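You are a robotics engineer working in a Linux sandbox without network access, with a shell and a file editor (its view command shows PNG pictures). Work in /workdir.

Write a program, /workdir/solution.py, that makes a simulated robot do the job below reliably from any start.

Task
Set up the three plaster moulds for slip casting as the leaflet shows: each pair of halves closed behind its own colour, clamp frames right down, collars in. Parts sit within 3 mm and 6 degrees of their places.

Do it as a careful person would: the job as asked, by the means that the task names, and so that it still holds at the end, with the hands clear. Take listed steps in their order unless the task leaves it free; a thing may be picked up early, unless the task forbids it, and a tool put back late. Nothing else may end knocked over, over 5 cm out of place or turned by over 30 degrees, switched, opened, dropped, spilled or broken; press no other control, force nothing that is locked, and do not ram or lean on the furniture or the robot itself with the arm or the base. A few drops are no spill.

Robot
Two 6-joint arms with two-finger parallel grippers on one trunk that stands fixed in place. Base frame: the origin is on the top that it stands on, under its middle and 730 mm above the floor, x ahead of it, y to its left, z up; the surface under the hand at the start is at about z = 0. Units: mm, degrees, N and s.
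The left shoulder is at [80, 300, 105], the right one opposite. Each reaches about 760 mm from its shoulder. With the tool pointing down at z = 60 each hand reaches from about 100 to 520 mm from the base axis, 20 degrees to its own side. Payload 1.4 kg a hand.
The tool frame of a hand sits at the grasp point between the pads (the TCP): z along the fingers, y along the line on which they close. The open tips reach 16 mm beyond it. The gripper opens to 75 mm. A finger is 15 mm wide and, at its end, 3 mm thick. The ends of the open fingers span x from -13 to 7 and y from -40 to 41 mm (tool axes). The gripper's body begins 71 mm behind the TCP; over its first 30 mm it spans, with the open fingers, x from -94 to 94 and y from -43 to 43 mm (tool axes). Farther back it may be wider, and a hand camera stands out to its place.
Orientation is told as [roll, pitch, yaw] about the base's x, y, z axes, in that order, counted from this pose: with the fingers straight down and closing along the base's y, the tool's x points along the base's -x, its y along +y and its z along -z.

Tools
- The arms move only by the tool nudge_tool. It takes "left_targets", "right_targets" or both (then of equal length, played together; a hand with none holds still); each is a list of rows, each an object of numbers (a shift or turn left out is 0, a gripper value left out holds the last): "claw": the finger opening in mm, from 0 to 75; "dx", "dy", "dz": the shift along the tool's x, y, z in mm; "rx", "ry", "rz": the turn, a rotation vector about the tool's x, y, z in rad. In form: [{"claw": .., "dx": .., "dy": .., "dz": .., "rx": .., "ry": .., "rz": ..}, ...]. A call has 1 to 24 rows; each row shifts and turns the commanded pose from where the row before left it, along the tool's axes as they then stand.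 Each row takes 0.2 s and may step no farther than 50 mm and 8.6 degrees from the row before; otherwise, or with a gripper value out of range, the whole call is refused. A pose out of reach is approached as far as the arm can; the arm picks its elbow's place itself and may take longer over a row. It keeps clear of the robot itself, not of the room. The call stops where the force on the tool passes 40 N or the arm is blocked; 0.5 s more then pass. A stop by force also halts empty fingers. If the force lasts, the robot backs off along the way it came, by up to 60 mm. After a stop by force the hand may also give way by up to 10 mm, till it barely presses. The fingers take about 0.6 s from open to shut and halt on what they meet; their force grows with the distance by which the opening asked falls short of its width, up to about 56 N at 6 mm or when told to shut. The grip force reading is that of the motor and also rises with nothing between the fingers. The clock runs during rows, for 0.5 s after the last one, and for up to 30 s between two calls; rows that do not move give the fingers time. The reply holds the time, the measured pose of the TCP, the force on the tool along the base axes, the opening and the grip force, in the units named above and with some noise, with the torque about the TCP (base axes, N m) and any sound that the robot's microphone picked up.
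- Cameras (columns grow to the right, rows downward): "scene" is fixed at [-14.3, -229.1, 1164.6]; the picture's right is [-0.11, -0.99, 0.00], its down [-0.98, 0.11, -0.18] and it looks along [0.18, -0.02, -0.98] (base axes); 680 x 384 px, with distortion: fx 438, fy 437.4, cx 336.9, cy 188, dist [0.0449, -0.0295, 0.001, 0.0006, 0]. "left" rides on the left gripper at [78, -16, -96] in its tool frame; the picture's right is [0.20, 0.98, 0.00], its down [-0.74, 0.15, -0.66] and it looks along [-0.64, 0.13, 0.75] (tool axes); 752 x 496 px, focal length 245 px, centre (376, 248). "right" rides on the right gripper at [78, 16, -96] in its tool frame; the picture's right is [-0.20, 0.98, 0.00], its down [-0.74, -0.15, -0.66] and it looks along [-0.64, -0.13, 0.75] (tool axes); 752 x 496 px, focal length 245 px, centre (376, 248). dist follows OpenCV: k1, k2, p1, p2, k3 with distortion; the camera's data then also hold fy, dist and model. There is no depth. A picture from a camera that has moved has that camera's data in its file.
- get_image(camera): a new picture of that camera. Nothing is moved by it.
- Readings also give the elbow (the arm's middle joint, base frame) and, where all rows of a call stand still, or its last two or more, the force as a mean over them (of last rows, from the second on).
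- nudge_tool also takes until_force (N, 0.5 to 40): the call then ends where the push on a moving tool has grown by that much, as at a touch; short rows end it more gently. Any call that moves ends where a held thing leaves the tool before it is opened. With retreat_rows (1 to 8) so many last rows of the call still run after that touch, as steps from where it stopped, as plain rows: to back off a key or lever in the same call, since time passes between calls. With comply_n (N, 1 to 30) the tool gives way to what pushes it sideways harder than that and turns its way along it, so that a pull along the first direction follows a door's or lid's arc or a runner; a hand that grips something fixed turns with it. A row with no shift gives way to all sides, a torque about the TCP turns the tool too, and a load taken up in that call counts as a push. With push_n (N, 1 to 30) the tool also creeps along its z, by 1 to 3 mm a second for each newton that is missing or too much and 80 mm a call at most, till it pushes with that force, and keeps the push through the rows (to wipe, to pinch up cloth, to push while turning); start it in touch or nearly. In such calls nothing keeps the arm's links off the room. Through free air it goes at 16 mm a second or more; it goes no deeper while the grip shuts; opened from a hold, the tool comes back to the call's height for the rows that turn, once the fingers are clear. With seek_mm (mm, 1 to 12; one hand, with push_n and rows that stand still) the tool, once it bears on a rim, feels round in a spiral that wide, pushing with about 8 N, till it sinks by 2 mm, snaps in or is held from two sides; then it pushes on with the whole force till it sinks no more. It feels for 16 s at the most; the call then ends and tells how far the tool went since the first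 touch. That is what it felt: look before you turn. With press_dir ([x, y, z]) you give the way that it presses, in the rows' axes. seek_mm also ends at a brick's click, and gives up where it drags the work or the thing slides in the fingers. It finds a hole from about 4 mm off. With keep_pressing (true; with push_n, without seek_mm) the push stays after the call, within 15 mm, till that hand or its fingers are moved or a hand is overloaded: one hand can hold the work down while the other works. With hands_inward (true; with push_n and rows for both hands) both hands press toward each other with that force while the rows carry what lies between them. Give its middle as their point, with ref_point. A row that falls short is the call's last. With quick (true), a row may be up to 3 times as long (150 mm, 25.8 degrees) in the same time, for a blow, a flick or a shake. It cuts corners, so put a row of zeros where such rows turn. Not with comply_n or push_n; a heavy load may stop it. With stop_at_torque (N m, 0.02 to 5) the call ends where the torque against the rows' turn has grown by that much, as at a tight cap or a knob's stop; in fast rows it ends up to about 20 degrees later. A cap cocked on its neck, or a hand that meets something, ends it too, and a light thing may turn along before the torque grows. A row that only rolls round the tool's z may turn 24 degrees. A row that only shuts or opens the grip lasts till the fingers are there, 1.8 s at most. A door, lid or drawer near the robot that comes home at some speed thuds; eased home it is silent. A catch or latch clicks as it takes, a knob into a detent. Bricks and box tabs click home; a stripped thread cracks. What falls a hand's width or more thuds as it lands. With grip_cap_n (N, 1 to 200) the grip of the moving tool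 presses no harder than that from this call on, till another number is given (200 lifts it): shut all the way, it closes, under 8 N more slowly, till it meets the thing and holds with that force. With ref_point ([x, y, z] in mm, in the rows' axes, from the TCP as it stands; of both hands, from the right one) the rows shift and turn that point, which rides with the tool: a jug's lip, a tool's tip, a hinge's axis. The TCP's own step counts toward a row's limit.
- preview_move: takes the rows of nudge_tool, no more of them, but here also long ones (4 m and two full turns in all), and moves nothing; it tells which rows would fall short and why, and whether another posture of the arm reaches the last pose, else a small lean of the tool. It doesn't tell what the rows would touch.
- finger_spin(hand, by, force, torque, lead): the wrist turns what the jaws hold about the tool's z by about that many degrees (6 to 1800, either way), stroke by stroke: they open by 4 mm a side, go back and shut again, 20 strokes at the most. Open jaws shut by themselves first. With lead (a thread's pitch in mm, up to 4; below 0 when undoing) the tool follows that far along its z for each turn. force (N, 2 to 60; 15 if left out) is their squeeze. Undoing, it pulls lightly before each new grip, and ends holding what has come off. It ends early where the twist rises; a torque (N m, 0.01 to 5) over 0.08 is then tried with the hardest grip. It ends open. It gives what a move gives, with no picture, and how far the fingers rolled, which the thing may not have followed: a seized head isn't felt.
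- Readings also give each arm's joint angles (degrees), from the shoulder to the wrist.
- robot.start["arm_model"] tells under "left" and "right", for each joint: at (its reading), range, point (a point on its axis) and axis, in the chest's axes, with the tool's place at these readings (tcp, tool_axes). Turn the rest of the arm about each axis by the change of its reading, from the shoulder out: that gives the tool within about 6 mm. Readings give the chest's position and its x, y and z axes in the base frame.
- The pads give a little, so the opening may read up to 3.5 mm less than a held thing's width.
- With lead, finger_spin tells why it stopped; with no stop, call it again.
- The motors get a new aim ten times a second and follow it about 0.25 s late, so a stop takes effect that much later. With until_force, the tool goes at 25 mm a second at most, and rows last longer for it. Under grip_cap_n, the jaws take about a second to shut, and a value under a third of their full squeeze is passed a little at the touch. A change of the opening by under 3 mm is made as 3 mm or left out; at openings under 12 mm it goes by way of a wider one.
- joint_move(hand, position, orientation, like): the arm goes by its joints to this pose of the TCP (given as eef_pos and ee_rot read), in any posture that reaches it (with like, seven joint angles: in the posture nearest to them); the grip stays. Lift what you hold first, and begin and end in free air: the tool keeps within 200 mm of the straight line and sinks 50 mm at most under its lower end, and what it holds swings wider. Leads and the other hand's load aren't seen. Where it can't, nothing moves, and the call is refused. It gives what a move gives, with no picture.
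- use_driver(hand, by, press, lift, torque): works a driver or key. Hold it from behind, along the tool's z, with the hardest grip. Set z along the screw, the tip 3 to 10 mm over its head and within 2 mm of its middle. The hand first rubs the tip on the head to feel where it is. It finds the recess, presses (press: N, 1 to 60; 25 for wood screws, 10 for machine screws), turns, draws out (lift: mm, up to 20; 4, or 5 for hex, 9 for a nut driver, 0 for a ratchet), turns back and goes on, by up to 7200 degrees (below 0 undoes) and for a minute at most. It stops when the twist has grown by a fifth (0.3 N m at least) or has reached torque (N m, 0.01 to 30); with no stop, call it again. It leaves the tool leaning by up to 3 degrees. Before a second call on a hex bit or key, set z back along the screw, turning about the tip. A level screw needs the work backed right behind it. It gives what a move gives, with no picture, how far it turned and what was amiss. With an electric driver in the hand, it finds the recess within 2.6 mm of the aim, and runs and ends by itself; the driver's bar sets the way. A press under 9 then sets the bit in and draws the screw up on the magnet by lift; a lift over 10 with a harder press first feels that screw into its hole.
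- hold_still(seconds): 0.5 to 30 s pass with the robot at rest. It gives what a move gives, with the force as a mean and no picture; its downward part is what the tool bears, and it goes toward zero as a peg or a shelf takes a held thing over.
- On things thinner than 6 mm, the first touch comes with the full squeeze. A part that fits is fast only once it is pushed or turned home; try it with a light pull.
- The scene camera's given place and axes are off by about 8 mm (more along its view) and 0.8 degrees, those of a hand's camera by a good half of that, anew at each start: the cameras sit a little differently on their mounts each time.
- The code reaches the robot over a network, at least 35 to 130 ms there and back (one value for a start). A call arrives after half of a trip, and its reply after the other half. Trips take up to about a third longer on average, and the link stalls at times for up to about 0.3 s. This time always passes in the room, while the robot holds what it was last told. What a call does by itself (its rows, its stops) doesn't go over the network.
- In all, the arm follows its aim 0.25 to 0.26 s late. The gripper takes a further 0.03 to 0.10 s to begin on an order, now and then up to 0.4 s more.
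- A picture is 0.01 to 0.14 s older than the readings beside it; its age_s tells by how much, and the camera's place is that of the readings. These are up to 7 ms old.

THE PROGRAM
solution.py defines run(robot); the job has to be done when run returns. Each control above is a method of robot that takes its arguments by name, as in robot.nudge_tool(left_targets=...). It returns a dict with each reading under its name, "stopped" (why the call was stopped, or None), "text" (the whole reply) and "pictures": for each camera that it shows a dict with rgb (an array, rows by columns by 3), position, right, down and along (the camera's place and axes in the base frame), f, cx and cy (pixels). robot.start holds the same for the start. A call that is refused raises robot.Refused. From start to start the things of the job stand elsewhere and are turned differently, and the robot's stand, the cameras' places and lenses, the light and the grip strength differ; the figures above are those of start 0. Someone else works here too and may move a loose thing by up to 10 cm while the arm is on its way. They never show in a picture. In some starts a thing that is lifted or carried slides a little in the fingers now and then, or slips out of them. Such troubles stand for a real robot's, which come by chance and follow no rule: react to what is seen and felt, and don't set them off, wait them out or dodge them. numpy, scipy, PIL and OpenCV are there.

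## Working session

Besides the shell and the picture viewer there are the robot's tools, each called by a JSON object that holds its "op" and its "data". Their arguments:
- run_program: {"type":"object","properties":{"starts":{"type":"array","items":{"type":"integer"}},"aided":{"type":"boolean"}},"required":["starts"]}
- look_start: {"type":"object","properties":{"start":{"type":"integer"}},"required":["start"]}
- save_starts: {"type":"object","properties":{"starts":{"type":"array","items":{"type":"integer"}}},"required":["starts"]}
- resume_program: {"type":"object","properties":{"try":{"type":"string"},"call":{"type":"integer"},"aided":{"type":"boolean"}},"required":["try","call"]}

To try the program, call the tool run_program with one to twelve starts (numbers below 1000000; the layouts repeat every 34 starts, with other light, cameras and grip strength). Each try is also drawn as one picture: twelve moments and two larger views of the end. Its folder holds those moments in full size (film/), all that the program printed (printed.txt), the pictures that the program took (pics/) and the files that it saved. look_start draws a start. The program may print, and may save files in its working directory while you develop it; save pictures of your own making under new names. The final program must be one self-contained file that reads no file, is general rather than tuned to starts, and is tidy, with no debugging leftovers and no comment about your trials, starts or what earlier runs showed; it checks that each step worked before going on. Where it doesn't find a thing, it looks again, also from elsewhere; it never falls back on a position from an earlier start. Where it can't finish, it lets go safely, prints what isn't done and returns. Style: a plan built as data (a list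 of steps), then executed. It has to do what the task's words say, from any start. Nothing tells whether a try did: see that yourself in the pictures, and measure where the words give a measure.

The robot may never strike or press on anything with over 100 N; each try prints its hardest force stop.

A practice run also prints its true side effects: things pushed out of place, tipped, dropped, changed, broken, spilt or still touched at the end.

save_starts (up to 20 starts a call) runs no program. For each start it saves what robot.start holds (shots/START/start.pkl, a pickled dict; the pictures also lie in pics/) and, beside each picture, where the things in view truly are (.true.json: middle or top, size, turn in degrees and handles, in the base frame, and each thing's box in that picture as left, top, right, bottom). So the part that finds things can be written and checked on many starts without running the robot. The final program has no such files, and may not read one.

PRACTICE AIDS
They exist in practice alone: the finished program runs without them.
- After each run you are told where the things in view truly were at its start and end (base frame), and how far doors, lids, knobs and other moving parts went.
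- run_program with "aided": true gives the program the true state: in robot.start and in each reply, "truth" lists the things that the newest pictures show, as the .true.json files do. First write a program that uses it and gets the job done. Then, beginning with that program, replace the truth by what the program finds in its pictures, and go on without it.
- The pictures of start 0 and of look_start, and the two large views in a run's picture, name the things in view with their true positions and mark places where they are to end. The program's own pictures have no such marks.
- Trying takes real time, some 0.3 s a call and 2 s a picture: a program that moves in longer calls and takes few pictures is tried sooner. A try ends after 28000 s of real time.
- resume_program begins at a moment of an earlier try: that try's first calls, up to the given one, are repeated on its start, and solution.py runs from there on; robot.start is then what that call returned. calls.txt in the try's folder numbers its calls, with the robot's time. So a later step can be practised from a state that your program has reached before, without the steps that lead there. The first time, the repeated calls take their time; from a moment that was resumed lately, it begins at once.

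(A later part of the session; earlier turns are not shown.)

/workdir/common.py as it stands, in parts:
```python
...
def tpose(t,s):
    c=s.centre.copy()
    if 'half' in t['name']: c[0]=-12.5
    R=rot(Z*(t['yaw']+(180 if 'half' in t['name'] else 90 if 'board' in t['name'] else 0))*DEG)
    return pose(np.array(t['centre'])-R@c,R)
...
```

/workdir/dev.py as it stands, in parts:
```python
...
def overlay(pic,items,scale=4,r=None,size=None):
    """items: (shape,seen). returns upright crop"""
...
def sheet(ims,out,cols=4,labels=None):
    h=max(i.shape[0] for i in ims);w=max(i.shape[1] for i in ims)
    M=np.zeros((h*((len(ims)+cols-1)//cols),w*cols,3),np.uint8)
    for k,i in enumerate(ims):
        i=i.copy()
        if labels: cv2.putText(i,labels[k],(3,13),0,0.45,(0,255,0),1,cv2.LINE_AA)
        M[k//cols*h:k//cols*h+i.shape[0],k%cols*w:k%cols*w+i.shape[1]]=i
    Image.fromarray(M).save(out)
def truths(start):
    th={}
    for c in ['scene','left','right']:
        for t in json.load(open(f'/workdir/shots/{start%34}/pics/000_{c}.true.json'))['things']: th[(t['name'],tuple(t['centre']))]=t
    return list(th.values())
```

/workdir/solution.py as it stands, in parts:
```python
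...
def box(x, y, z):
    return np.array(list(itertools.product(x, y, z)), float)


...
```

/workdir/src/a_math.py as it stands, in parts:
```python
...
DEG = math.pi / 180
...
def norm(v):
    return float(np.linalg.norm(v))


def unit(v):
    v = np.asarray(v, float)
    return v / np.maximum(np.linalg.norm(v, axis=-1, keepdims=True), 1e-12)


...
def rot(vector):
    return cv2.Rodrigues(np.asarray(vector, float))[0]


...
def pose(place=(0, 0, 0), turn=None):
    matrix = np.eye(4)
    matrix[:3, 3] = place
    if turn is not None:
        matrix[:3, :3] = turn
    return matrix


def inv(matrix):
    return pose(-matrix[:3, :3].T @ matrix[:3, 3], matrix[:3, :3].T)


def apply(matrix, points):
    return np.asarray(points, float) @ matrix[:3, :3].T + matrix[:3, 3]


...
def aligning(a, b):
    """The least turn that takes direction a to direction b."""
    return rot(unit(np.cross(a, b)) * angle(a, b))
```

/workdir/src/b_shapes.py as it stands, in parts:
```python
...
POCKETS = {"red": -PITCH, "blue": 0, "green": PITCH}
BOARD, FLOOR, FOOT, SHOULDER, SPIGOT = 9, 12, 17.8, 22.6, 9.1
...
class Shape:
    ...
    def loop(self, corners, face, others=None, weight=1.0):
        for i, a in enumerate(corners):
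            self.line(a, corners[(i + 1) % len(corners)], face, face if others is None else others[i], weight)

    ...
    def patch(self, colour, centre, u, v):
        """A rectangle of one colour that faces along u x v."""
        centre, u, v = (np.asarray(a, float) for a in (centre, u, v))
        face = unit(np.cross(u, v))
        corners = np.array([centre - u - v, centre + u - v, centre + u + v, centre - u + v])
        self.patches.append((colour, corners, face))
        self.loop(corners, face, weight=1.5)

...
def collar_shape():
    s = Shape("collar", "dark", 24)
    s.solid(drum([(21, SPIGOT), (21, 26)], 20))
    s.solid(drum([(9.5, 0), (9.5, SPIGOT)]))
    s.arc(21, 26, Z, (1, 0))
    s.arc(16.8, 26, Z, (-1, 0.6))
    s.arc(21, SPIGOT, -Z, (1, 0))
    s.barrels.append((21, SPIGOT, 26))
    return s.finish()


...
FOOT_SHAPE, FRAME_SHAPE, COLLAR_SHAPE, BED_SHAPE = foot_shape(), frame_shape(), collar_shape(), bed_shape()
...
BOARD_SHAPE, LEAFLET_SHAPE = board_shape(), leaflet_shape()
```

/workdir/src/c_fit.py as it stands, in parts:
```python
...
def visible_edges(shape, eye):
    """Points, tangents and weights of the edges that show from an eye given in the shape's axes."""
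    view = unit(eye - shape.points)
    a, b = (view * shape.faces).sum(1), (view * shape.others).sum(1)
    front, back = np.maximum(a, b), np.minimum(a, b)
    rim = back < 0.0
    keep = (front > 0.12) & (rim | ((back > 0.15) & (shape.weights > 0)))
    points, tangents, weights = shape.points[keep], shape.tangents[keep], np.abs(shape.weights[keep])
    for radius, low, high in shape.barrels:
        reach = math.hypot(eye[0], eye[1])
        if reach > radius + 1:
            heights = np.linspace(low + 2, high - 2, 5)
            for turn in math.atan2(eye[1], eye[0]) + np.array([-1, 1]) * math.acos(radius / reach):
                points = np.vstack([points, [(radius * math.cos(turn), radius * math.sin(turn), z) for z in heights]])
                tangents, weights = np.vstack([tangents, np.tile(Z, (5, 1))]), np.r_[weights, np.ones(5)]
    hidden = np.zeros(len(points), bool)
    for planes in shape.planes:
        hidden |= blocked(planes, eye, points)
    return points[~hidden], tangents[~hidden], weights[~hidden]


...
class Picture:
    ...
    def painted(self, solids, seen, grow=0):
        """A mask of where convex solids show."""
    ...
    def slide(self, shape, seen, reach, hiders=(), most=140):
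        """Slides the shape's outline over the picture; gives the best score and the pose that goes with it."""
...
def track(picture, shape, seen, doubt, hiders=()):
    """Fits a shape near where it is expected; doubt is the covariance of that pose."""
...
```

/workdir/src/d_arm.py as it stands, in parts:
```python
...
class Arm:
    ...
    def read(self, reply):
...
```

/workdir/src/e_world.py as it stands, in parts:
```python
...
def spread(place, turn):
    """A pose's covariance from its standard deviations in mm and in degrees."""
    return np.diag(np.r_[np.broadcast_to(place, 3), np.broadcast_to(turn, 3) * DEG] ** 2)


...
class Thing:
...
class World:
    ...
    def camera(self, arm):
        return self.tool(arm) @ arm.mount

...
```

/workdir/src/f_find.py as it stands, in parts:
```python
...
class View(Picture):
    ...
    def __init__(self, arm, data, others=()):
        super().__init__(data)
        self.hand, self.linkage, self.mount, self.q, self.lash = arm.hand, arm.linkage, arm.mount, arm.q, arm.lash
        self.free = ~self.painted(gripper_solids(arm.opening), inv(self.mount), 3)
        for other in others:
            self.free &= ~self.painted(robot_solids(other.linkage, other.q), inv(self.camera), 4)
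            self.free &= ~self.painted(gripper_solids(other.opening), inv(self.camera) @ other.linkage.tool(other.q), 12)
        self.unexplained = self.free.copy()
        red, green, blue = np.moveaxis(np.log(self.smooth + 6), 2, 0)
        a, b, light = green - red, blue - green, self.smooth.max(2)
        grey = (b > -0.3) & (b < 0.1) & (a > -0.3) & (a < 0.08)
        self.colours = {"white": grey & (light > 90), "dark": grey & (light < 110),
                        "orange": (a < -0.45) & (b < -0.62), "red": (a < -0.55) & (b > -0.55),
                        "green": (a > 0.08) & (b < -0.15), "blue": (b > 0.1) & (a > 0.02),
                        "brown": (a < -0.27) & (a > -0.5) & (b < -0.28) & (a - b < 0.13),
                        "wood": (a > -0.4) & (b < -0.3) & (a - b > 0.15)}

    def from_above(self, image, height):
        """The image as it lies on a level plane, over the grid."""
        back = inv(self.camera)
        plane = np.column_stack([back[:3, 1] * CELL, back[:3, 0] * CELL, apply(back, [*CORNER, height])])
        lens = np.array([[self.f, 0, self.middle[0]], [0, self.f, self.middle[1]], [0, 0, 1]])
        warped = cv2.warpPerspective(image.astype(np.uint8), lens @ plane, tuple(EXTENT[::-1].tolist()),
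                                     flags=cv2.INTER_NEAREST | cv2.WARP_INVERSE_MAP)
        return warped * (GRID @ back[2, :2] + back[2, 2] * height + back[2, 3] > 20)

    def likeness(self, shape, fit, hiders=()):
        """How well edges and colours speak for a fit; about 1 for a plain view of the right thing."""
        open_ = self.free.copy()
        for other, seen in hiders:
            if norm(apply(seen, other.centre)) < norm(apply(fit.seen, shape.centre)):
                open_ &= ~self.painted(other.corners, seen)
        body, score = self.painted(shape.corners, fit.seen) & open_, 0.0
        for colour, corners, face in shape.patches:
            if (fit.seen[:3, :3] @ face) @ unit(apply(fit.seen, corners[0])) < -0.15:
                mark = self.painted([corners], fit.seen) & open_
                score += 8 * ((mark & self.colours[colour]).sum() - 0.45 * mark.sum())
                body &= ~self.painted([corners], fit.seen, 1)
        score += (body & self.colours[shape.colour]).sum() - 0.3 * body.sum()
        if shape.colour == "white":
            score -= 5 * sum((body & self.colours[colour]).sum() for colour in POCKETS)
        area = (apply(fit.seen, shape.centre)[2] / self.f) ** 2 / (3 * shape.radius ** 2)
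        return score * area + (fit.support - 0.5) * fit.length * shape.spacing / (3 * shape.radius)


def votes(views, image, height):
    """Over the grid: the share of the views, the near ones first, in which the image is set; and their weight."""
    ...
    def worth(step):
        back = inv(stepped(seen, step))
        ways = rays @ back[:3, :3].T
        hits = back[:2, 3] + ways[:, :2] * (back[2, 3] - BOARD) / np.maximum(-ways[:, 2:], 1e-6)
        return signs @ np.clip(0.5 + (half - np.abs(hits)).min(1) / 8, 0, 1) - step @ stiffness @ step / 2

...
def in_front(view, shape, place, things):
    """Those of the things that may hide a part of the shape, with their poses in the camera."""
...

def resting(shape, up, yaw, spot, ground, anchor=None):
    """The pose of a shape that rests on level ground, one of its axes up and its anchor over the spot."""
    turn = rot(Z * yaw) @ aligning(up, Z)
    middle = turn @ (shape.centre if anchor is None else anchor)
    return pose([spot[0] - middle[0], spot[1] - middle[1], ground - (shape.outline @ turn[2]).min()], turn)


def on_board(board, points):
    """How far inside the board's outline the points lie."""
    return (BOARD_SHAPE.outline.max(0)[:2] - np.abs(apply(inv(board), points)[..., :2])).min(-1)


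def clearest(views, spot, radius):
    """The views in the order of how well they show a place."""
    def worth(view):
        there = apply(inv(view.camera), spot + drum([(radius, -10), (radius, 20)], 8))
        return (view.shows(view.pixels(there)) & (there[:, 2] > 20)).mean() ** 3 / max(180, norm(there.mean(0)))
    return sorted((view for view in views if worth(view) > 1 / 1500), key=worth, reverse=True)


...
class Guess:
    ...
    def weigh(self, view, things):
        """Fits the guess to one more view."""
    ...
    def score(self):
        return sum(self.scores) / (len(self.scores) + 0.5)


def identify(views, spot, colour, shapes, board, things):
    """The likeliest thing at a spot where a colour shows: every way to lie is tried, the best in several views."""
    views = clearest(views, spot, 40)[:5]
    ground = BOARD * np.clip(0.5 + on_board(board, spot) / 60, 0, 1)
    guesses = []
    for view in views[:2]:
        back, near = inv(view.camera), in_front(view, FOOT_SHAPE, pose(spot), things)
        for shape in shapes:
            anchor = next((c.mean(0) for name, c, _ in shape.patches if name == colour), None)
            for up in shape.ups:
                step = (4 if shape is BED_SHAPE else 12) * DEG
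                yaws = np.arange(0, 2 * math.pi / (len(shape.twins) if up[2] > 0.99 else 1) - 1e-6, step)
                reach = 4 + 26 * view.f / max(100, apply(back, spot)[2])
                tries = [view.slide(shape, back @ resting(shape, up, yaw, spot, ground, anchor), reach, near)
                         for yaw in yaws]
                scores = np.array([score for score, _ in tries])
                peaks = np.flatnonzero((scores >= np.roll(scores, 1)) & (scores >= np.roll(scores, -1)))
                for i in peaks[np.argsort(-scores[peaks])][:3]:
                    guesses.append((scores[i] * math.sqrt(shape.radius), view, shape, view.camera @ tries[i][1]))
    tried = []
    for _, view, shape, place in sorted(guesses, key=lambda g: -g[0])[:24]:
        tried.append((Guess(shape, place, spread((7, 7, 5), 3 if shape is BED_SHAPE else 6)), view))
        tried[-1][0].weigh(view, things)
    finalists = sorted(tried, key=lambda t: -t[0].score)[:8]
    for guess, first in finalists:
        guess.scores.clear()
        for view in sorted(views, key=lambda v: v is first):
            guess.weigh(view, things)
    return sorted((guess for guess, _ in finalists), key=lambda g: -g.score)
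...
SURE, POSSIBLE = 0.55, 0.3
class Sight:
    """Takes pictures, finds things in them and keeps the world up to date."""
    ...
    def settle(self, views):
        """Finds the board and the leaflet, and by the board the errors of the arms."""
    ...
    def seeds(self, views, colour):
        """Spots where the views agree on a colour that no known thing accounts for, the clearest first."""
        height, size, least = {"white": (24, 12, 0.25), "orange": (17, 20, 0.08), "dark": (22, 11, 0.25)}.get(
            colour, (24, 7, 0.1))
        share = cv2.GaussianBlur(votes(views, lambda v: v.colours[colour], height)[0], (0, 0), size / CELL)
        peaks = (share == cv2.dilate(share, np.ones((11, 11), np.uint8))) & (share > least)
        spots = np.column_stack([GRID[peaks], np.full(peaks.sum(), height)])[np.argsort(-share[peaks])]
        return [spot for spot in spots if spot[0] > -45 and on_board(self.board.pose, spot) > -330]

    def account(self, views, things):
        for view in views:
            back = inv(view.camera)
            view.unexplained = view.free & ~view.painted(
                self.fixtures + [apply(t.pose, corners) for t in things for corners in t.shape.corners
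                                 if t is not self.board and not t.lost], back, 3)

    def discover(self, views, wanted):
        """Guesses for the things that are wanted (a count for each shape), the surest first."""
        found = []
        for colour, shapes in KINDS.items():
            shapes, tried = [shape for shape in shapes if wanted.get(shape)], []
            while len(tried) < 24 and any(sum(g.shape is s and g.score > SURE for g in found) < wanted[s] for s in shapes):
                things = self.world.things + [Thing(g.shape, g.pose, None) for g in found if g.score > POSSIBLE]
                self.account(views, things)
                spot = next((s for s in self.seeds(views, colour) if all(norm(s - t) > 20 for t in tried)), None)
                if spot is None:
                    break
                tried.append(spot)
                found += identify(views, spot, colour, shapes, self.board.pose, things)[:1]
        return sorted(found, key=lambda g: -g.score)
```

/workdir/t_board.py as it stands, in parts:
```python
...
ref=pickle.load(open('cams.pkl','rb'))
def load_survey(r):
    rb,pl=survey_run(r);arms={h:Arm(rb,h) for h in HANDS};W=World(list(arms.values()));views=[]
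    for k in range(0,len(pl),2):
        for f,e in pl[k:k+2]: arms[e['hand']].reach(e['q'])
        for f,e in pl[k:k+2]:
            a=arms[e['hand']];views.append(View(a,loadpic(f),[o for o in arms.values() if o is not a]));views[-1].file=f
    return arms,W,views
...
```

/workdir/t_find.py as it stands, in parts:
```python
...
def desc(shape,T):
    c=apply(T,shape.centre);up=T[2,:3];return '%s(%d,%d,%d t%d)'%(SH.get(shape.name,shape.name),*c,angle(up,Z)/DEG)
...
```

View /workdir/v/a.png

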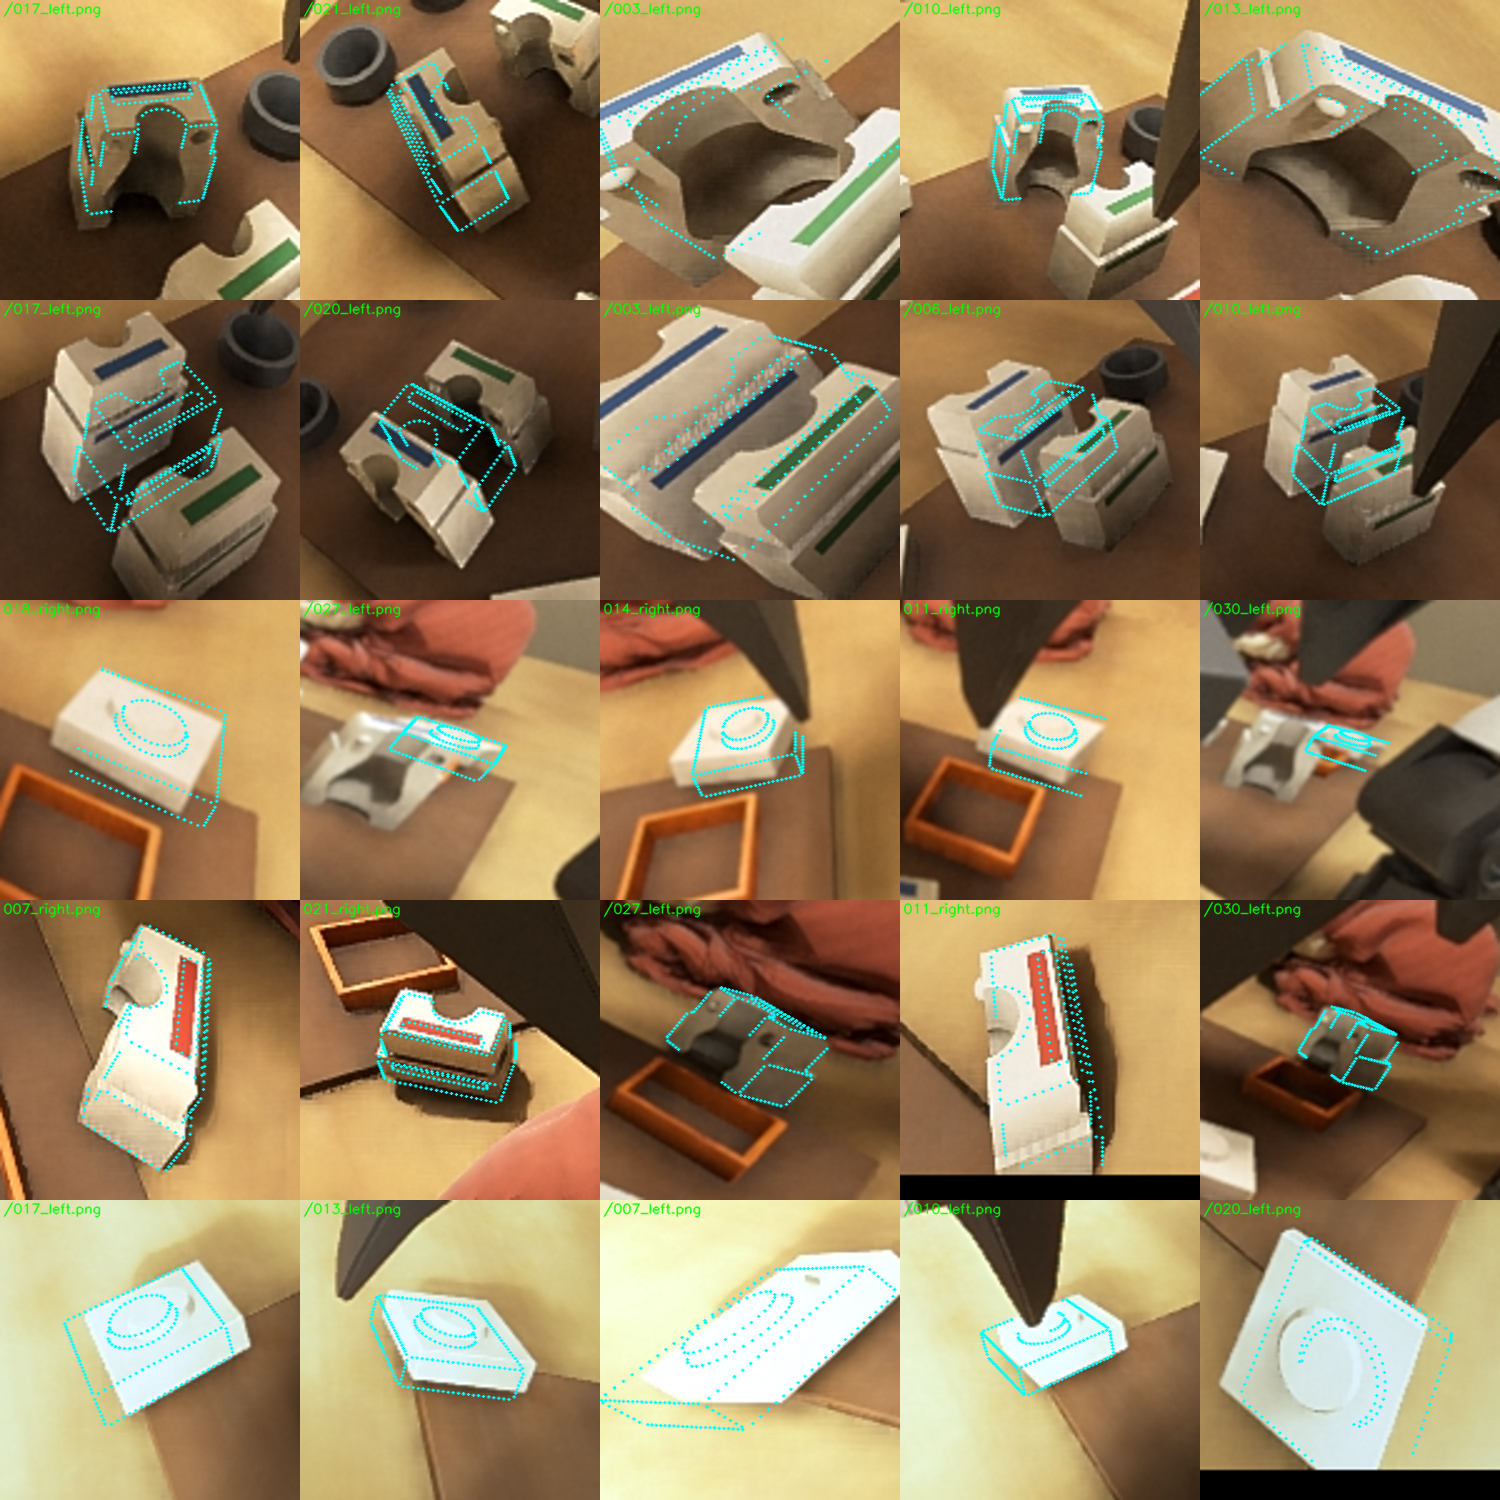

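```bash
cd /workdir && cat > t_col2.py <<'E'
exec(open('t_find.py').read().split("if __name__=='__main__':\n  for r")[0])
byname={s.name:s for s in [BOARD_SHAPE,*WANTED]}
D={}
for r in sorted(glob.glob('runs/009*')):
    st=int(r.split('start')[1]);arms,W,views=load_survey(r);th=[Thing(byname[n],T,None) for n,T in ref[st]['things']]
    for v,c in zip(views,ref[st]['cams']):
        v.camera=c[2];L=np.log(v.smooth+6);F=np.dstack([L[...,1]-L[...,0],L[...,2]-L[...,1],v.smooth.max(2),np.full(L.shape[:2],st)])
        back=inv(v.camera);allm=v.painted([apply(t.pose,c) for t in th if t.shape is not BOARD_SHAPE for c in t.shape.corners],back,5)
        def add(k,m,n=60):
            m=cv2.erode(m.astype(np.uint8),np.ones((3,3)))>0;x=F[m]
            if len(x): D.setdefault(k,[]).append(x[np.random.randint(len(x),size=min(n,len(x)))])
        add('mat',v.painted([box((-155,155),(-390,390),(9,))],back@pose([ref[st]['things'] and 330,0,0]))&False)
        for t in th:
            if t.shape is BOARD_SHAPE or norm(t.centre-v.camera[:3,3])>420: continue
            hid=in_front(v,t.shape,t.pose,[o for o in th if o is not t]);seen=back@t.pose
            ft=track(v,t.shape,seen,spread(1,.5),hid)
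            if ft.support<0.6: continue
            op=v.free.copy()
            for o,s in hid: op&=~v.painted(o.corners,s,2)
            body=v.painted(t.shape.corners,ft.seen)&op
            for col,cs,face in t.shape.patches:
                if (ft.seen[:3,:3]@face)@unit(apply(ft.seen,cs[0]))<-0.2: add(col,v.painted([cs],ft.seen)&op)
                body&=~v.painted([cs],ft.seen,2)
            add(t.shape.colour,body)
D={k:np.vstack(x) for k,x in D.items()};pickle.dump(D,open('col2.pkl','wb'))
for k,x in D.items():
    for lo,hi in((0,40),(40,70),(70,110),(110,170),(170,235),(235,256)):
        y=x[(x[:,2]>=lo)&(x[:,2]<hi)]
        if len(y)>50: print(k,lo,'%2d%%'%(100*len(y)/len(x)),'a',np.percentile(y[:,0],[5,25,50,75,95]),'b',np.percentile(y[:,1],[5,25,50,75,95]))
E
export OMP_NUM_THREADS=1 OPENBLAS_NUM_THREADS=1; python t_col2.py
```

```text
dark 0 19% a [-0.23 -0.14 -0.09 -0.06 -0.  ] b [-0.3  -0.19 -0.12 -0.08 -0.03]
dark 40 49% a [-0.2  -0.13 -0.09 -0.06 -0.02] b [-0.25 -0.17 -0.12 -0.09 -0.03]
dark 70 25% a [-0.16 -0.1  -0.08 -0.06 -0.02] b [-0.19 -0.13 -0.11 -0.09 -0.05]
dark 110  5% a [-0.16 -0.11 -0.08 -0.06 -0.03] b [-0.18 -0.14 -0.12 -0.1  -0.04]
red 40  1% a [-1.09 -0.8  -0.69 -0.61 -0.46] b [-0.76 -0.67 -0.56 -0.48 -0.41]
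red 70  6% a [-1.06 -0.92 -0.69 -0.56 -0.38] b [-0.57 -0.49 -0.44 -0.39 -0.2 ]
red 110 18% a [-1.12 -1.04 -0.94 -0.75 -0.51] b [-0.54 -0.44 -0.38 -0.31 -0.22]
red 170 59% a [-1.04 -0.9  -0.76 -0.62 -0.46] b [-0.44 -0.33 -0.27 -0.22 -0.14]
red 235 13% a [-0.95 -0.83 -0.77 -0.66 -0.48] b [-0.41 -0.34 -0.3  -0.27 -0.21]
white 0  1% a [-0.53 -0.39 -0.33 -0.26 -0.13] b [-0.69 -0.52 -0.41 -0.34 -0.25]
white 40  3% a [-0.37 -0.29 -0.23 -0.18 -0.12] b [-0.55 -0.4  -0.32 -0.27 -0.2 ]
white 70 10% a [-0.34 -0.26 -0.2  -0.16 -0.1 ] b [-0.46 -0.37 -0.3  -0.24 -0.18]
white 110 25% a [-0.3  -0.21 -0.16 -0.13 -0.09] b [-0.42 -0.33 -0.26 -0.21 -0.15]
white 170 37% a [-0.18 -0.12 -0.08 -0.05 -0.  ] b [-0.3  -0.21 -0.16 -0.11 -0.05]
white 235 21% a [-0.07 -0.04 -0.02 -0.    0.03] b [-0.15 -0.11 -0.07 -0.04  0.  ]
orange 40  6% a [-1.12 -0.96 -0.86 -0.77 -0.61] b [-1.27 -1.11 -0.97 -0.82 -0.58]
orange 70 21% a [-1.05 -0.91 -0.83 -0.77 -0.65] b [-1.46 -1.25 -1.1  -0.9  -0.63]
orange 110 35% a [-0.91 -0.84 -0.78 -0.71 -0.58] b [-1.48 -1.23 -1.07 -0.88 -0.66]
orange 170 28% a [-0.76 -0.65 -0.55 -0.46 -0.3 ] b [-1.18 -0.91 -0.75 -0.63 -0.47]
orange 235  7% a [-0.54 -0.45 -0.35 -0.27 -0.14] b [-0.83 -0.68 -0.57 -0.48 -0.36]
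blue 0  1% a [-0.21 -0.06  0.    0.08  0.12] b [-0.16 -0.1   0.01  0.11  0.19]
blue 40 10% a [-0.25 -0.04  0.05  0.14  0.25] b [-0.32  0.02  0.11  0.19  0.27]
blue 70 17% a [-0.15  0.02  0.14  0.26  0.34] b [-0.12  0.11  0.22  0.3   0.36]
blue 110 38% a [-0.01  0.11  0.19  0.28  0.36] b [0.05 0.18 0.25 0.31 0.37]
blue 170 31% a [0.1  0.19 0.25 0.29 0.35] b [0.14 0.22 0.27 0.31 0.37]
green 0  1% a [-0.07  0.01  0.1   0.18  0.22] b [-0.88 -0.69 -0.62 -0.58 -0.5 ]
green 40 10% a [-0.18 -0.    0.1   0.26  0.43] b [-0.88 -0.74 -0.61 -0.55 -0.42]
green 70 22% a [-0.09  0.1   0.27  0.39  0.47] b [-0.69 -0.6  -0.52 -0.47 -0.34]
green 110 42% a [0.12 0.26 0.34 0.42 0.49] b [-0.56 -0.5  -0.46 -0.41 -0.31]
green 170 22% a [0.15 0.25 0.33 0.38 0.44] b [-0.54 -0.48 -0.44 -0.38 -0.26]
wood 40  0% a [-0.55 -0.48 -0.4  -0.37 -0.26] b [-1.02 -0.78 -0.67 -0.58 -0.53]
wood 70  4% a [-0.53 -0.43 -0.39 -0.35 -0.27] b [-0.86 -0.71 -0.62 -0.56 -0.5 ]
wood 110 16% a [-0.43 -0.37 -0.34 -0.31 -0.23] b [-0.73 -0.62 -0.56 -0.5  -0.44]
wood 170 44% a [-0.34 -0.28 -0.22 -0.15 -0.08] b [-0.6  -0.52 -0.47 -0.42 -0.31]
wood 235 33% a [-0.23 -0.18 -0.14 -0.1  -0.04] b [-0.53 -0.46 -0.39 -0.32 -0.22]
```

```bash
cd /workdir && python - <<'E'
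s=open('/workdir/src/f_find.py').read()
i=s.index("        a, b, light = green - red");j=s.index("    def from_above")
s=s[:i]+'''        light = self.smooth.max(2)
        shade = np.clip((250 - light) / 150, 0, 1)
        a, b = green - red + 0.15 * shade, blue - green + 0.22 * shade
        self.colours = {"white": (a > -0.15) & (a < 0.1) & (b > -0.2) & (b < 0.08) & (light > 60),
                        "dark": (a > -0.05) & (a < 0.2) & (b > -0.03) & (b < 0.25) & (light < 125),
                        "orange": (a < -0.38) & (b < -0.5), "red": (a < -0.4) & (b > -0.5) & (a - b < -0.12),
                        "green": (a > 0.03) & (a - b > 0.4), "blue": (a > 0.05) & (b > 0.15) & (a + b > 0.3),
                        "brown": (a < -0.15) & (a > -0.4) & (b < -0.08) & (a - b < 0.08),
                        "wood": (a > -0.32) & (b < -0.2) & (a - b > 0.11)}

'''+s[j:]
s=s.replace("score += 8 * ((mark & self.colours[colour]).sum() - 0.45 * mark.sum())","score += 16 * ((mark & self.colours[colour]).sum() - 0.35 * mark.sum())")
s=s.replace("score -= 5 * sum(","score -= 10 * sum(")
s=s.replace('''        area = (apply(fit.seen, shape.centre)[2] / self.f) ** 2 / (3 * shape.radius ** 2)
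        return score * area + (fit.support - 0.5) * fit.length * shape.spacing / (3 * shape.radius)
''','''        size = 42 if shape.colour == "white" else shape.radius
        area = (apply(fit.seen, shape.centre)[2] / self.f) ** 2 / (3 * size ** 2)
        return score * area + (fit.support - 0.5) * fit.length * shape.spacing / (4 * size)
''')
s=s.replace('''        return sum(self.scores) / (len(self.scores) + 0.5)
''','''        lowest = apply(self.pose, self.shape.outline)[:, 2].min()
        return sum(self.scores) / (len(self.scores) + 0.5) - max(0, abs(lowest - BOARD / 2) - 9) / 20

    def overlaps(self, things):
        inner = apply(self.pose, self.shape.centre + 0.6 * (self.shape.outline - self.shape.centre))
        return any((apply(inv(t.pose), inner) @ planes[:, :3].T + planes[:, 3]).max(1).min() < -3
                   for t in things if not t.lost and t.shape is not BOARD_SHAPE for planes in t.shape.planes)
''')
i=s.index("    tried = []\n    for _, view, shape, place");j=s.index("KINDS =")
s=s[:i]+'''    doubt = spread((7, 7, 5), 3 if colour in POCKETS else 6)
    tried = []
    for _, view, shape, place in sorted(guesses, key=lambda g: -g[0])[:24]:
        tried.append(Guess(shape, place, doubt))
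        tried[-1].weigh(view, things)
    for count in (8, 3):
        tried = sorted((g for g in tried if not g.overlaps(things)), key=lambda g: -g.score)[:count]
        if tried:
            views = clearest(everything, apply(tried[0].pose, tried[0].shape.centre), 35)[:5]
        for guess in tried:
            guess.scores, guess.doubt = [], doubt / 2
            for view in views:
                guess.weigh(view, things)
    return sorted(tried, key=lambda g: -g.score)


'''+s[j:]
s=s.replace("def identify(views, spot,","def identify(everything, spot,").replace("    views = clearest(views, spot, 40)[:5]\n","    views = clearest(everything, spot, 35)\n")
s=s.replace('''        return [spot for spot in spots if spot[0] > -45 and on_board(self.board.pose, spot) > -330]
''','''        behind = apply(inv(self.leaflet.pose), spots)
        return spots[(spots[:, 0] > -45) & (spots[:, 0] < 640) & (on_board(self.board.pose, spots) > -260)
                     & ((behind[:, 0] < -5) | (np.abs(behind[:, 1]) > 235))]
''')
s=s.replace("    return sorted((view for view in views if worth(view) > 1 / 1500), key=worth, reverse=True)","    return sorted((view for view in views if worth(view) > 1 / 1400), key=worth, reverse=True)")
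s=s.replace("** 3 / max(180, norm(there.mean(0)))","** 3 / max(180, norm(there.mean(0))) \\\n            * (norm(there.mean(0)) < 520)")
open('/workdir/src/f_find.py','w').write(s)
E
export OMP_NUM_THREADS=1 OPENBLAS_NUM_THREADS=1; (python t_find.py 0 > o0.txt 2>&1 & python t_find.py 1 > o1.txt 2>&1; wait; cat o0.txt o1.txt)
```

```text
102 7+28s T1.45 T1.39 P1.19 P1.04 F1.02 M1.02 S1.00 C0.99 F0.93 P0.91 C0.91 S0.88 B0.83 C0.77 M0.75 T(572,394,25 t90)?0.36 T(187,-648,15 t92)X0.22 T(276,412,32 t90)?-0.02 S(4,211,25 t90)?-0.03 S(228,136,14 t89)?-0.16 T(-71,148,25 t90)?-0.27 S(382,-128,34 t5)X-0.33
105 6+22s M1.37 F1.23 T1.16 F1.13 M1.06 B1.05 F1.00 C1.00 P0.91 P0.90 P0.82 C0.77 T0.74 S(125,-189,16 t89)?0.68 C0.59 S(551,-44,23 t87)?0.28 M(78,854,12 t79)?0.21 S(7,817,29 t90)?0.20 S(203,820,32 t74)?0.03
110 5+21s S1.78 M1.30 P1.19 M1.18 T1.15 S1.15 B1.11 C1.08 T(315,-174,43 t0)?1.07 F1.03 P1.02 P0.96 F0.90 C0.82 F0.74 C0.72 T(394,714,23 t89)?0.25
116 5+17s F1.26 B1.20 T1.14 F1.12 S1.05 C1.04 T0.98 F0.97 S0.94 P0.93 C0.93 P0.90 P0.85 M0.84 C0.74 S(608,460,19 t89)?0.22
121 5+18s S1.77 T1.56 P1.34 P1.26 B1.16 S1.10 F1.06 C1.05 M1.04 F1.04 C0.97 P0.93 F0.90 M0.89 T0.84 C0.78 M(442,646,24 t90)?0.22
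129 6+27s M1.45 T1.29 T1.23 F1.22 P1.10 F1.08 F1.05 S1.02 B0.96 C0.91 P0.85 P0.83 C0.81 M0.78 C0.67 S0.59 M(-20,737,32 t79)?0.46 T(535,-23,42 t22)?0.33 S(393,745,8 t90)?0.14 M(531,282,37 t92)?0.08
104 9+21s C1.24 T1.20 T1.17 B1.12 P1.07 S1.03 C1.02 P1.01 F1.01 S1.00 F0.96 M0.91 M0.78 C0.77 F0.72 P0.71
108 6+25s M1.34 M1.34 T1.25 P1.18 C1.17 S1.15 B1.13 C1.10 F1.00 C0.95 F0.95 P0.94 P0.92 T0.76 F0.75 S0.74 S(605,650,29 t89)?0.13 T(547,648,14 t89)?0.11
112 5+22s T1.59 M1.48 S1.44 S1.44 M1.29 C1.24 P1.22 P1.18 C1.18 B1.07 F1.05 P1.04 F0.98 T0.97 F0.96 C0.84 T(486,611,46 t0)?-0.22 T(421,650,40 t0)?-0.27
119 5+39s T1.68 M1.44 M1.36 S1.21 B1.16 P1.07 F1.01 C1.00 F0.98 P0.90 C0.86 C0.83 P0.82 S0.65 F0.60 T(133,820,16 t89)?0.36 M(181,766,16 t89)?0.20 S(21,844,31 t89)?0.12 S(200,316,15 t90)?0.03 S(-14,722,38 t26)?0.02 S(144,620,24 t90)?-0.01 M(322,355,16 t90)?-0.07 T(474,157,21 t98)?-0.13 S(415,320,16 t90)?-0.15 M(208,228,12 t90)?-0.19 S(367,525,13 t91)?-0.24 T(500,378,43 t86)?-0.28 T(374,552,1 t90)?-0.55 S(496,444,43 t99)?-0.94
123 5+24s T1.80 M(232,-236,35 t9)?1.41 T1.40 P1.35 S1.30 M1.26 F1.20 C1.15 P1.12 F1.08 B1.08 F(142,-40,16 t7)?1.02 C1.00 C0.86 P0.86 S0.57 T(93,841,24 t89)?0.43 S(21,828,26 t89)?0.32
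132 5+17s M1.32 P1.22 T1.20 F1.17 S1.15 C1.13 F1.10 S1.08 P1.04 T0.97 C0.94 P0.94 B0.93 F0.90 C0.72 T(576,454,20 t89)?0.30
```

```bash
cd /workdir && cat > t_dbg.py <<'E'
exec(open('t_find.py').read().split("if __name__=='__main__':\n  for r")[0])
ims=[];lab=[]
for st in map(int,sys.argv[1:]):
    arms,W,views=load_survey(f'runs/009_start{st}');S=Sight(None,W)
    for v in views: v.camera=W.camera(v)
    S.settle(views);found=S.discover(views,{k:v for k,v in WANTED.items() if k.colour in('white','wood')})
    good=[g for g in found if g.score>0.5]
    for t in truths(st):
        s=mk(t['name'])
        if s and s.colour=='white' and not any(g.shape is s and norm(apply(g.pose,s.centre)-t['centre'])<40 for g in good):
            spot=np.r_[t['centre'][:2],24];th=W.things+[Thing(g.shape,g.pose,None) for g in good];S.account(views,th)
            share=cv2.GaussianBlur(votes(views,lambda v:v.colours['white'],24)[0],(0,0),3);c=((spot[:2]-CORNER)/CELL).astype(int)
            gs=identify(views,spot,'white',KINDS['white'],S.board.pose,th)
            print(st,t['name'],t['centre'],t['tilt'],'share %.2f'%share[max(0,c[0]-5):c[0]+6,max(0,c[1]-5):c[1]+6].max(),[(desc(g.shape,g.pose),np.round(g.scores,1).tolist()) for g in gs],[desc(g.shape,g.pose) for g in found if norm(g.pose[:3,3]-spot)<80])
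            g=gs[0] if gs else Guess(s,tpose(t,s),None)
            for v in clearest(views,spot,35)[:5]:
                ims.append(overlay(v,[(g.shape,inv(v.camera)@g.pose)],r=60,size=250));lab.append(v.file[-13:])
            while len(ims)%5: ims.append(ims[-1]*0);lab.append('')
sheet(ims,'v/a.png',5,lab)
E
export OMP_NUM_THREADS=1 OPENBLAS_NUM_THREADS=1; python t_dbg.py 102 105 116 119 132
```

```text
102 mould foot [170.0, -659.0, 18.0] 12 share 0.89 [('S(176,-659,11 t90)', [0.3, -0.1, 0.1]), ('S(175,-644,17 t85)', [0.1, 0.0, 0.1]), ('T(177,-653,15 t81)', [0.2, -0.1, 0.1])] ['T(187,-648,15 t92)']
105 short mould half [325.0, 418.0, 32.0] 0 share 0.73 [('S(325,416,34 t0)', [1.6, 1.3, 0.9, 0.3, 1.0]), ('S(325,416,34 t0)', [1.6, 1.3, 0.9, 0.3, 1.0]), ('M(326,418,27 t2)', [0.8, 0.7, 0.5, 0.2, 0.4])] ['M(325,473,40 t0)']
116 medium mould half [355.0, 93.0, 38.0] 0 share 0.84 [('M(355,93,42 t0)', [1.2, 1.2, 0.7, 1.2, 0.5]), ('M(355,93,42 t0)', [1.2, 1.2, 0.7, 1.2, 0.5]), ('T(362,90,35 t3)', [0.6, 0.6, 0.4, 0.4, 0.4])] ['T(355,152,48 t0)']
119 tall mould half [98.0, -28.0, 35.0] 0 share 0.56 [('T(88,-28,38 t0)', [0.9, 1.3, 1.5, 2.6, 0.9]), ('T(88,-28,38 t0)', [0.9, 1.3, 1.5, 2.6, 0.9]), ('M(87,-28,43 t0)', [0.5, 0.5, 0.7, 1.2, 0.4])] []
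132 medium mould half [349.0, 78.0, 38.0] 0 share 0.81 [('M(351,79,39 t0)', [1.2, 1.3, 0.8, 1.4, 1.5]), ('M(351,80,39 t0)', [1.2, 1.3, 0.8, 1.4, 1.5]), ('T(354,79,32 t2)', [0.6, 0.6, 0.5, 0.8, 0.9])] ['S(351,22,32 t1)']
```

View /workdir/v/a.png

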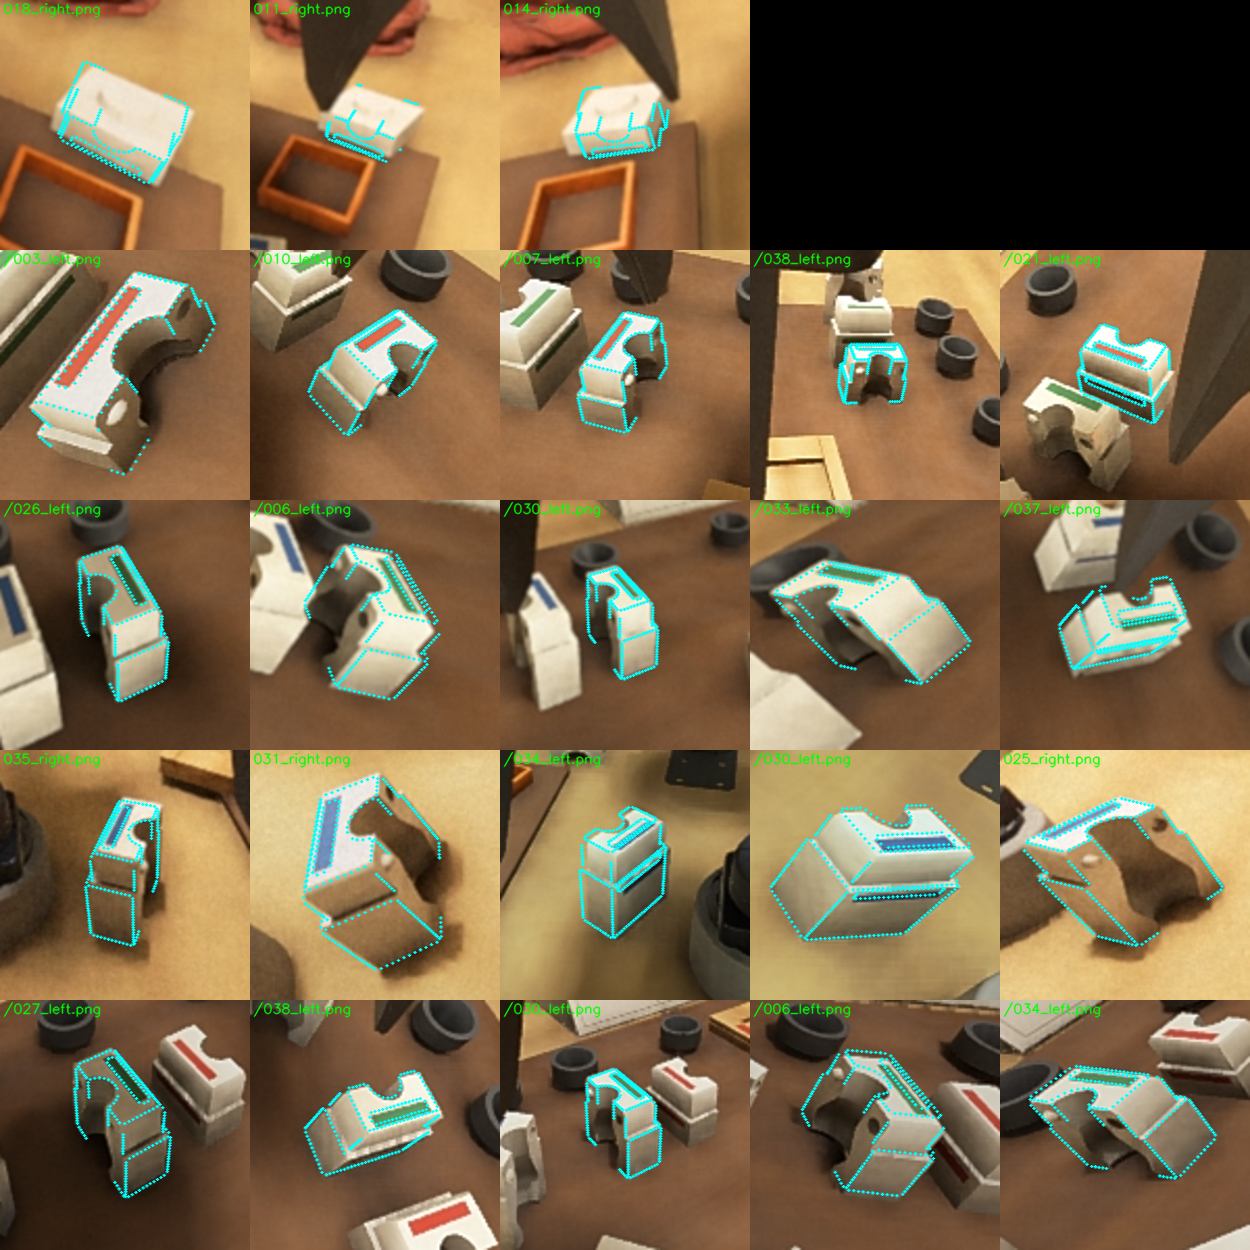

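```bash
cd /workdir && python - <<'E'
s=open('/workdir/src/f_find.py').read()
i=s.index("def resting(");j=s.index("def clearest(")
s=s[:i]+'''def resting(shape, up, yaw, anchor=None):
    """The pose of a shape that rests on the plane z = 0, one of its axes up and its anchor over the origin."""
    turn = rot(Z * yaw) @ aligning(up, Z)
    middle = turn @ (shape.centre if anchor is None else anchor)
    return pose([-middle[0], -middle[1], -(shape.outline @ turn[2]).min()], turn)


def on_board(board, points):
    """How far inside the board's outline the points lie."""
    return (BOARD_SHAPE.outline.max(0)[:2] - np.abs(apply(inv(board), points)[..., :2])).min(-1)


def grounds(board, spot):
    """The planes that a thing may rest on at a spot: the board, the table, or the slope across the board's edge."""
    depth = on_board(board, spot)
    planes = [pose([*spot[:2], BOARD * (depth > -10)])]
    if -40 < depth < 10:
        inward = np.array([on_board(board, spot + way) - depth for way in (X, Y, Z)])
        planes.append(pose([*spot[:2], min(BOARD, BOARD + 0.2 * depth)], rot(np.cross(unit(inward), Z) * 0.2)))
    return planes


'''+s[j:]
i=s.index("    ground = BOARD * np.clip");j=s.index("    for count in (8, 3)")
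s=s[:i]+'''    doubt, tried = spread((7, 7, 5), 3 if colour in POCKETS else 6), []
    for view in views[:2]:
        back, near, starts = inv(view.camera), in_front(view, FOOT_SHAPE, pose(spot), things), []
        reach = 4 + 26 * view.f / max(100, apply(back, spot)[2])
        for shape, ground in itertools.product(shapes, grounds(board, spot)[:1 if colour in POCKETS else 2]):
            anchor = next((corners.mean(0) for name, corners, _ in shape.patches if name == colour), None)
            for up in shape.ups:
                span = 360 / len(shape.twins) if up[2] > 0.99 else 360
                tries = [view.slide(shape, back @ ground @ resting(shape, up, yaw * DEG, anchor), reach, near)
                         for yaw in np.arange(0, span, 4 if shape is BED_SHAPE else 12)]
                scores = np.array([score for score, _ in tries])
                peaks = np.flatnonzero((scores >= np.roll(scores, 1)) & (scores >= np.roll(scores, -1)))
                for rank, i in enumerate(peaks[np.argsort(-scores[peaks])][:3]):
                    head_start = 0.1 * (rank == 0 and up[2] > 0.99)
                    starts.append((scores[i] + head_start, Guess(shape, view.camera @ tries[i][1], doubt)))
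        for _, guess in sorted(starts, key=lambda start: -start[0])[:16]:
            guess.weigh(view, things)
            tried.append(guess)
'''+s[j:]
s=s.replace('''                tried.append(spot)
                found += identify(views, spot, colour, shapes, self.board.pose, things)[:1]
''','''                best = identify(views, spot, colour, shapes, self.board.pose, things)[:1]
                found += best
                if not best or best[0].score <= POSSIBLE:
                    tried.append(spot)
''').replace("while len(tried) < 24 and any(","while len(tried) + len(found) < 40 and any(")
open('/workdir/src/f_find.py','w').write(s)
s=open('/workdir/src/c_fit.py').read()
s=s.replace("    points, tangents, weights = shape.points[keep], shape.tangents[keep], np.abs(shape.weights[keep])\n","    points, tangents = shape.points[keep], shape.tangents[keep]\n    weights = (np.abs(shape.weights) * np.where(rim, 1, 0.6))[keep]\n")
open('/workdir/src/c_fit.py','w').write(s)
s=open('/workdir/src/b_shapes.py').read()
s=s.replace("self.loop(corners, face, weight=1.5)","self.loop(corners, face, weight=2.5)")
s=s.replace("    s.barrels.append((21, SPIGOT, 26))\n","    s.barrels.append((21, SPIGOT, 26))\n    s.ups.append(unit((SPIGOT, 0, 12)))\n")
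open('/workdir/src/b_shapes.py','w').write(s)
E
export OMP_NUM_THREADS=1 OPENBLAS_NUM_THREADS=1; (python t_find.py 0 > o0.txt 2>&1 & python t_find.py 1 > o1.txt 2>&1; wait; cat o0.txt o1.txt)
```

```text
102 9+41s T1.41 T1.33 P1.08 M0.97 S0.94 F0.91 P0.91 C0.90 C0.86 S0.86 F0.79 B0.77 M0.75 C0.70 P0.67 F0.57 T(571,398,23 t90)?0.34 M(293,400,35 t90)?-0.12 M(1,207,22 t90)?-0.23 T(-67,149,29 t90)?-0.30
105 7+32s M1.30 F1.08 M1.07 T1.00 F1.00 B0.99 F0.90 S0.88 C0.87 P0.77 P0.75 P0.72 C0.70 T0.68 S(125,-188,16 t89)?0.63 C0.59 S(557,-50,19 t83)?0.34 S(8,820,27 t90)?0.32 M(94,831,23 t90)?0.30 T(371,573,20 t87)?0.28 T(125,843,20 t90)?0.16
110 6+44s S1.69 M1.25 T1.14 S1.10 M1.10 P1.05 B1.04 T(315,-174,42 t0)?1.02 C0.95 F0.91 P0.89 P0.85 F0.80 C0.75 C0.67 F0.65 T(394,699,7 t89)?0.19
116 5+29s B1.11 T1.10 F1.10 S1.02 F1.02 C0.96 T0.95 M0.93 S0.91 F0.89 C0.87 M0.81 P0.80 P0.80 P0.71 C0.70 M(609,455,14 t90)?0.16
121 8+25s S1.77 T1.54 P1.17 P1.13 B1.08 S1.04 M0.98 F0.94 F0.93 C0.92 T0.85 C0.83 M0.83 F0.78 P0.77 C0.71 S(442,644,21 t90)?0.27
129 5+36s M1.44 T1.16 F1.13 S1.04 P1.03 T1.03 F0.99 F0.92 B0.89 C0.85 P0.79 P0.78 M0.78 C0.75 C0.64 S0.53 T(534,-38,44 t26)?0.47 M(531,282,28 t114)?0.44 M(-10,740,24 t90)?0.37 F(532,242,24 t12)?0.29 M(395,747,11 t90)?0.24 M(534,41,29 t101)?0.21 T(190,290,27 t89)?-0.25
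104 8+26s T1.14 T1.12 C1.12 B1.03 S1.02 S0.97 P0.93 M0.93 C0.91 P0.89 F0.88 F0.83 M0.74 C0.64 F0.63 P0.60
108 9+37s M1.30 M1.26 T1.22 S1.09 B1.07 P1.06 C1.06 C0.99 F0.86 F0.85 P0.84 P0.81 C0.79 T0.72 F0.69 S0.67 T(603,651,27 t89)?0.27 F(545,648,11 t0)?-0.05
112 7+30s T1.50 M1.43 S1.40 S1.36 M1.26 P1.13 C1.12 C1.05 P1.04 B0.99 P0.93 F0.92 T0.92 F0.90 F0.89 C0.76 S(430,642,21 t92)?0.22 S(513,621,27 t90)?-0.06
119 6+66s T1.58 M1.37 M1.30 S1.16 B1.09 C0.90 F0.89 F0.87 P0.87 P0.81 C0.79 P0.74 C0.68 F0.67 S0.61 M(175,786,24 t90)?0.31 F(473,150,23 t0)?0.06 M(202,700,6 t90)?0.05 S(184,829,30 t97)?-0.02 T(423,323,27 t90)?-0.05 M(152,740,38 t0)?-0.06 S(204,228,9 t90)?-0.07 S(326,360,17 t90)?-0.11 S(486,363,17 t97)?-0.17 S(141,608,12 t90)?-0.24 M(383,542,3 t90)?-0.34 M(0,708,40 t0)?-0.35 M(295,409,-12 t92)X-1.06 T(481,413,22 t0)X-1.07 M(399,499,34 t90)?-1.14
123 7+29s T1.77 T1.35 M(232,-236,34 t9)?1.34 S1.25 M1.24 P1.22 P1.07 F1.06 S1.06 C1.03 B1.01 F0.99 F(142,-40,16 t7)?0.93 C0.92 C0.79 P0.77 T(93,841,24 t89)?0.42 M(12,834,26 t89)?0.00
132 5+22s M1.23 T1.14 P1.08 S1.08 F1.05 M1.04 S1.03 C1.01 F0.95 T0.91 B0.87 C0.85 P0.84 P0.82 F0.78 C0.66
```

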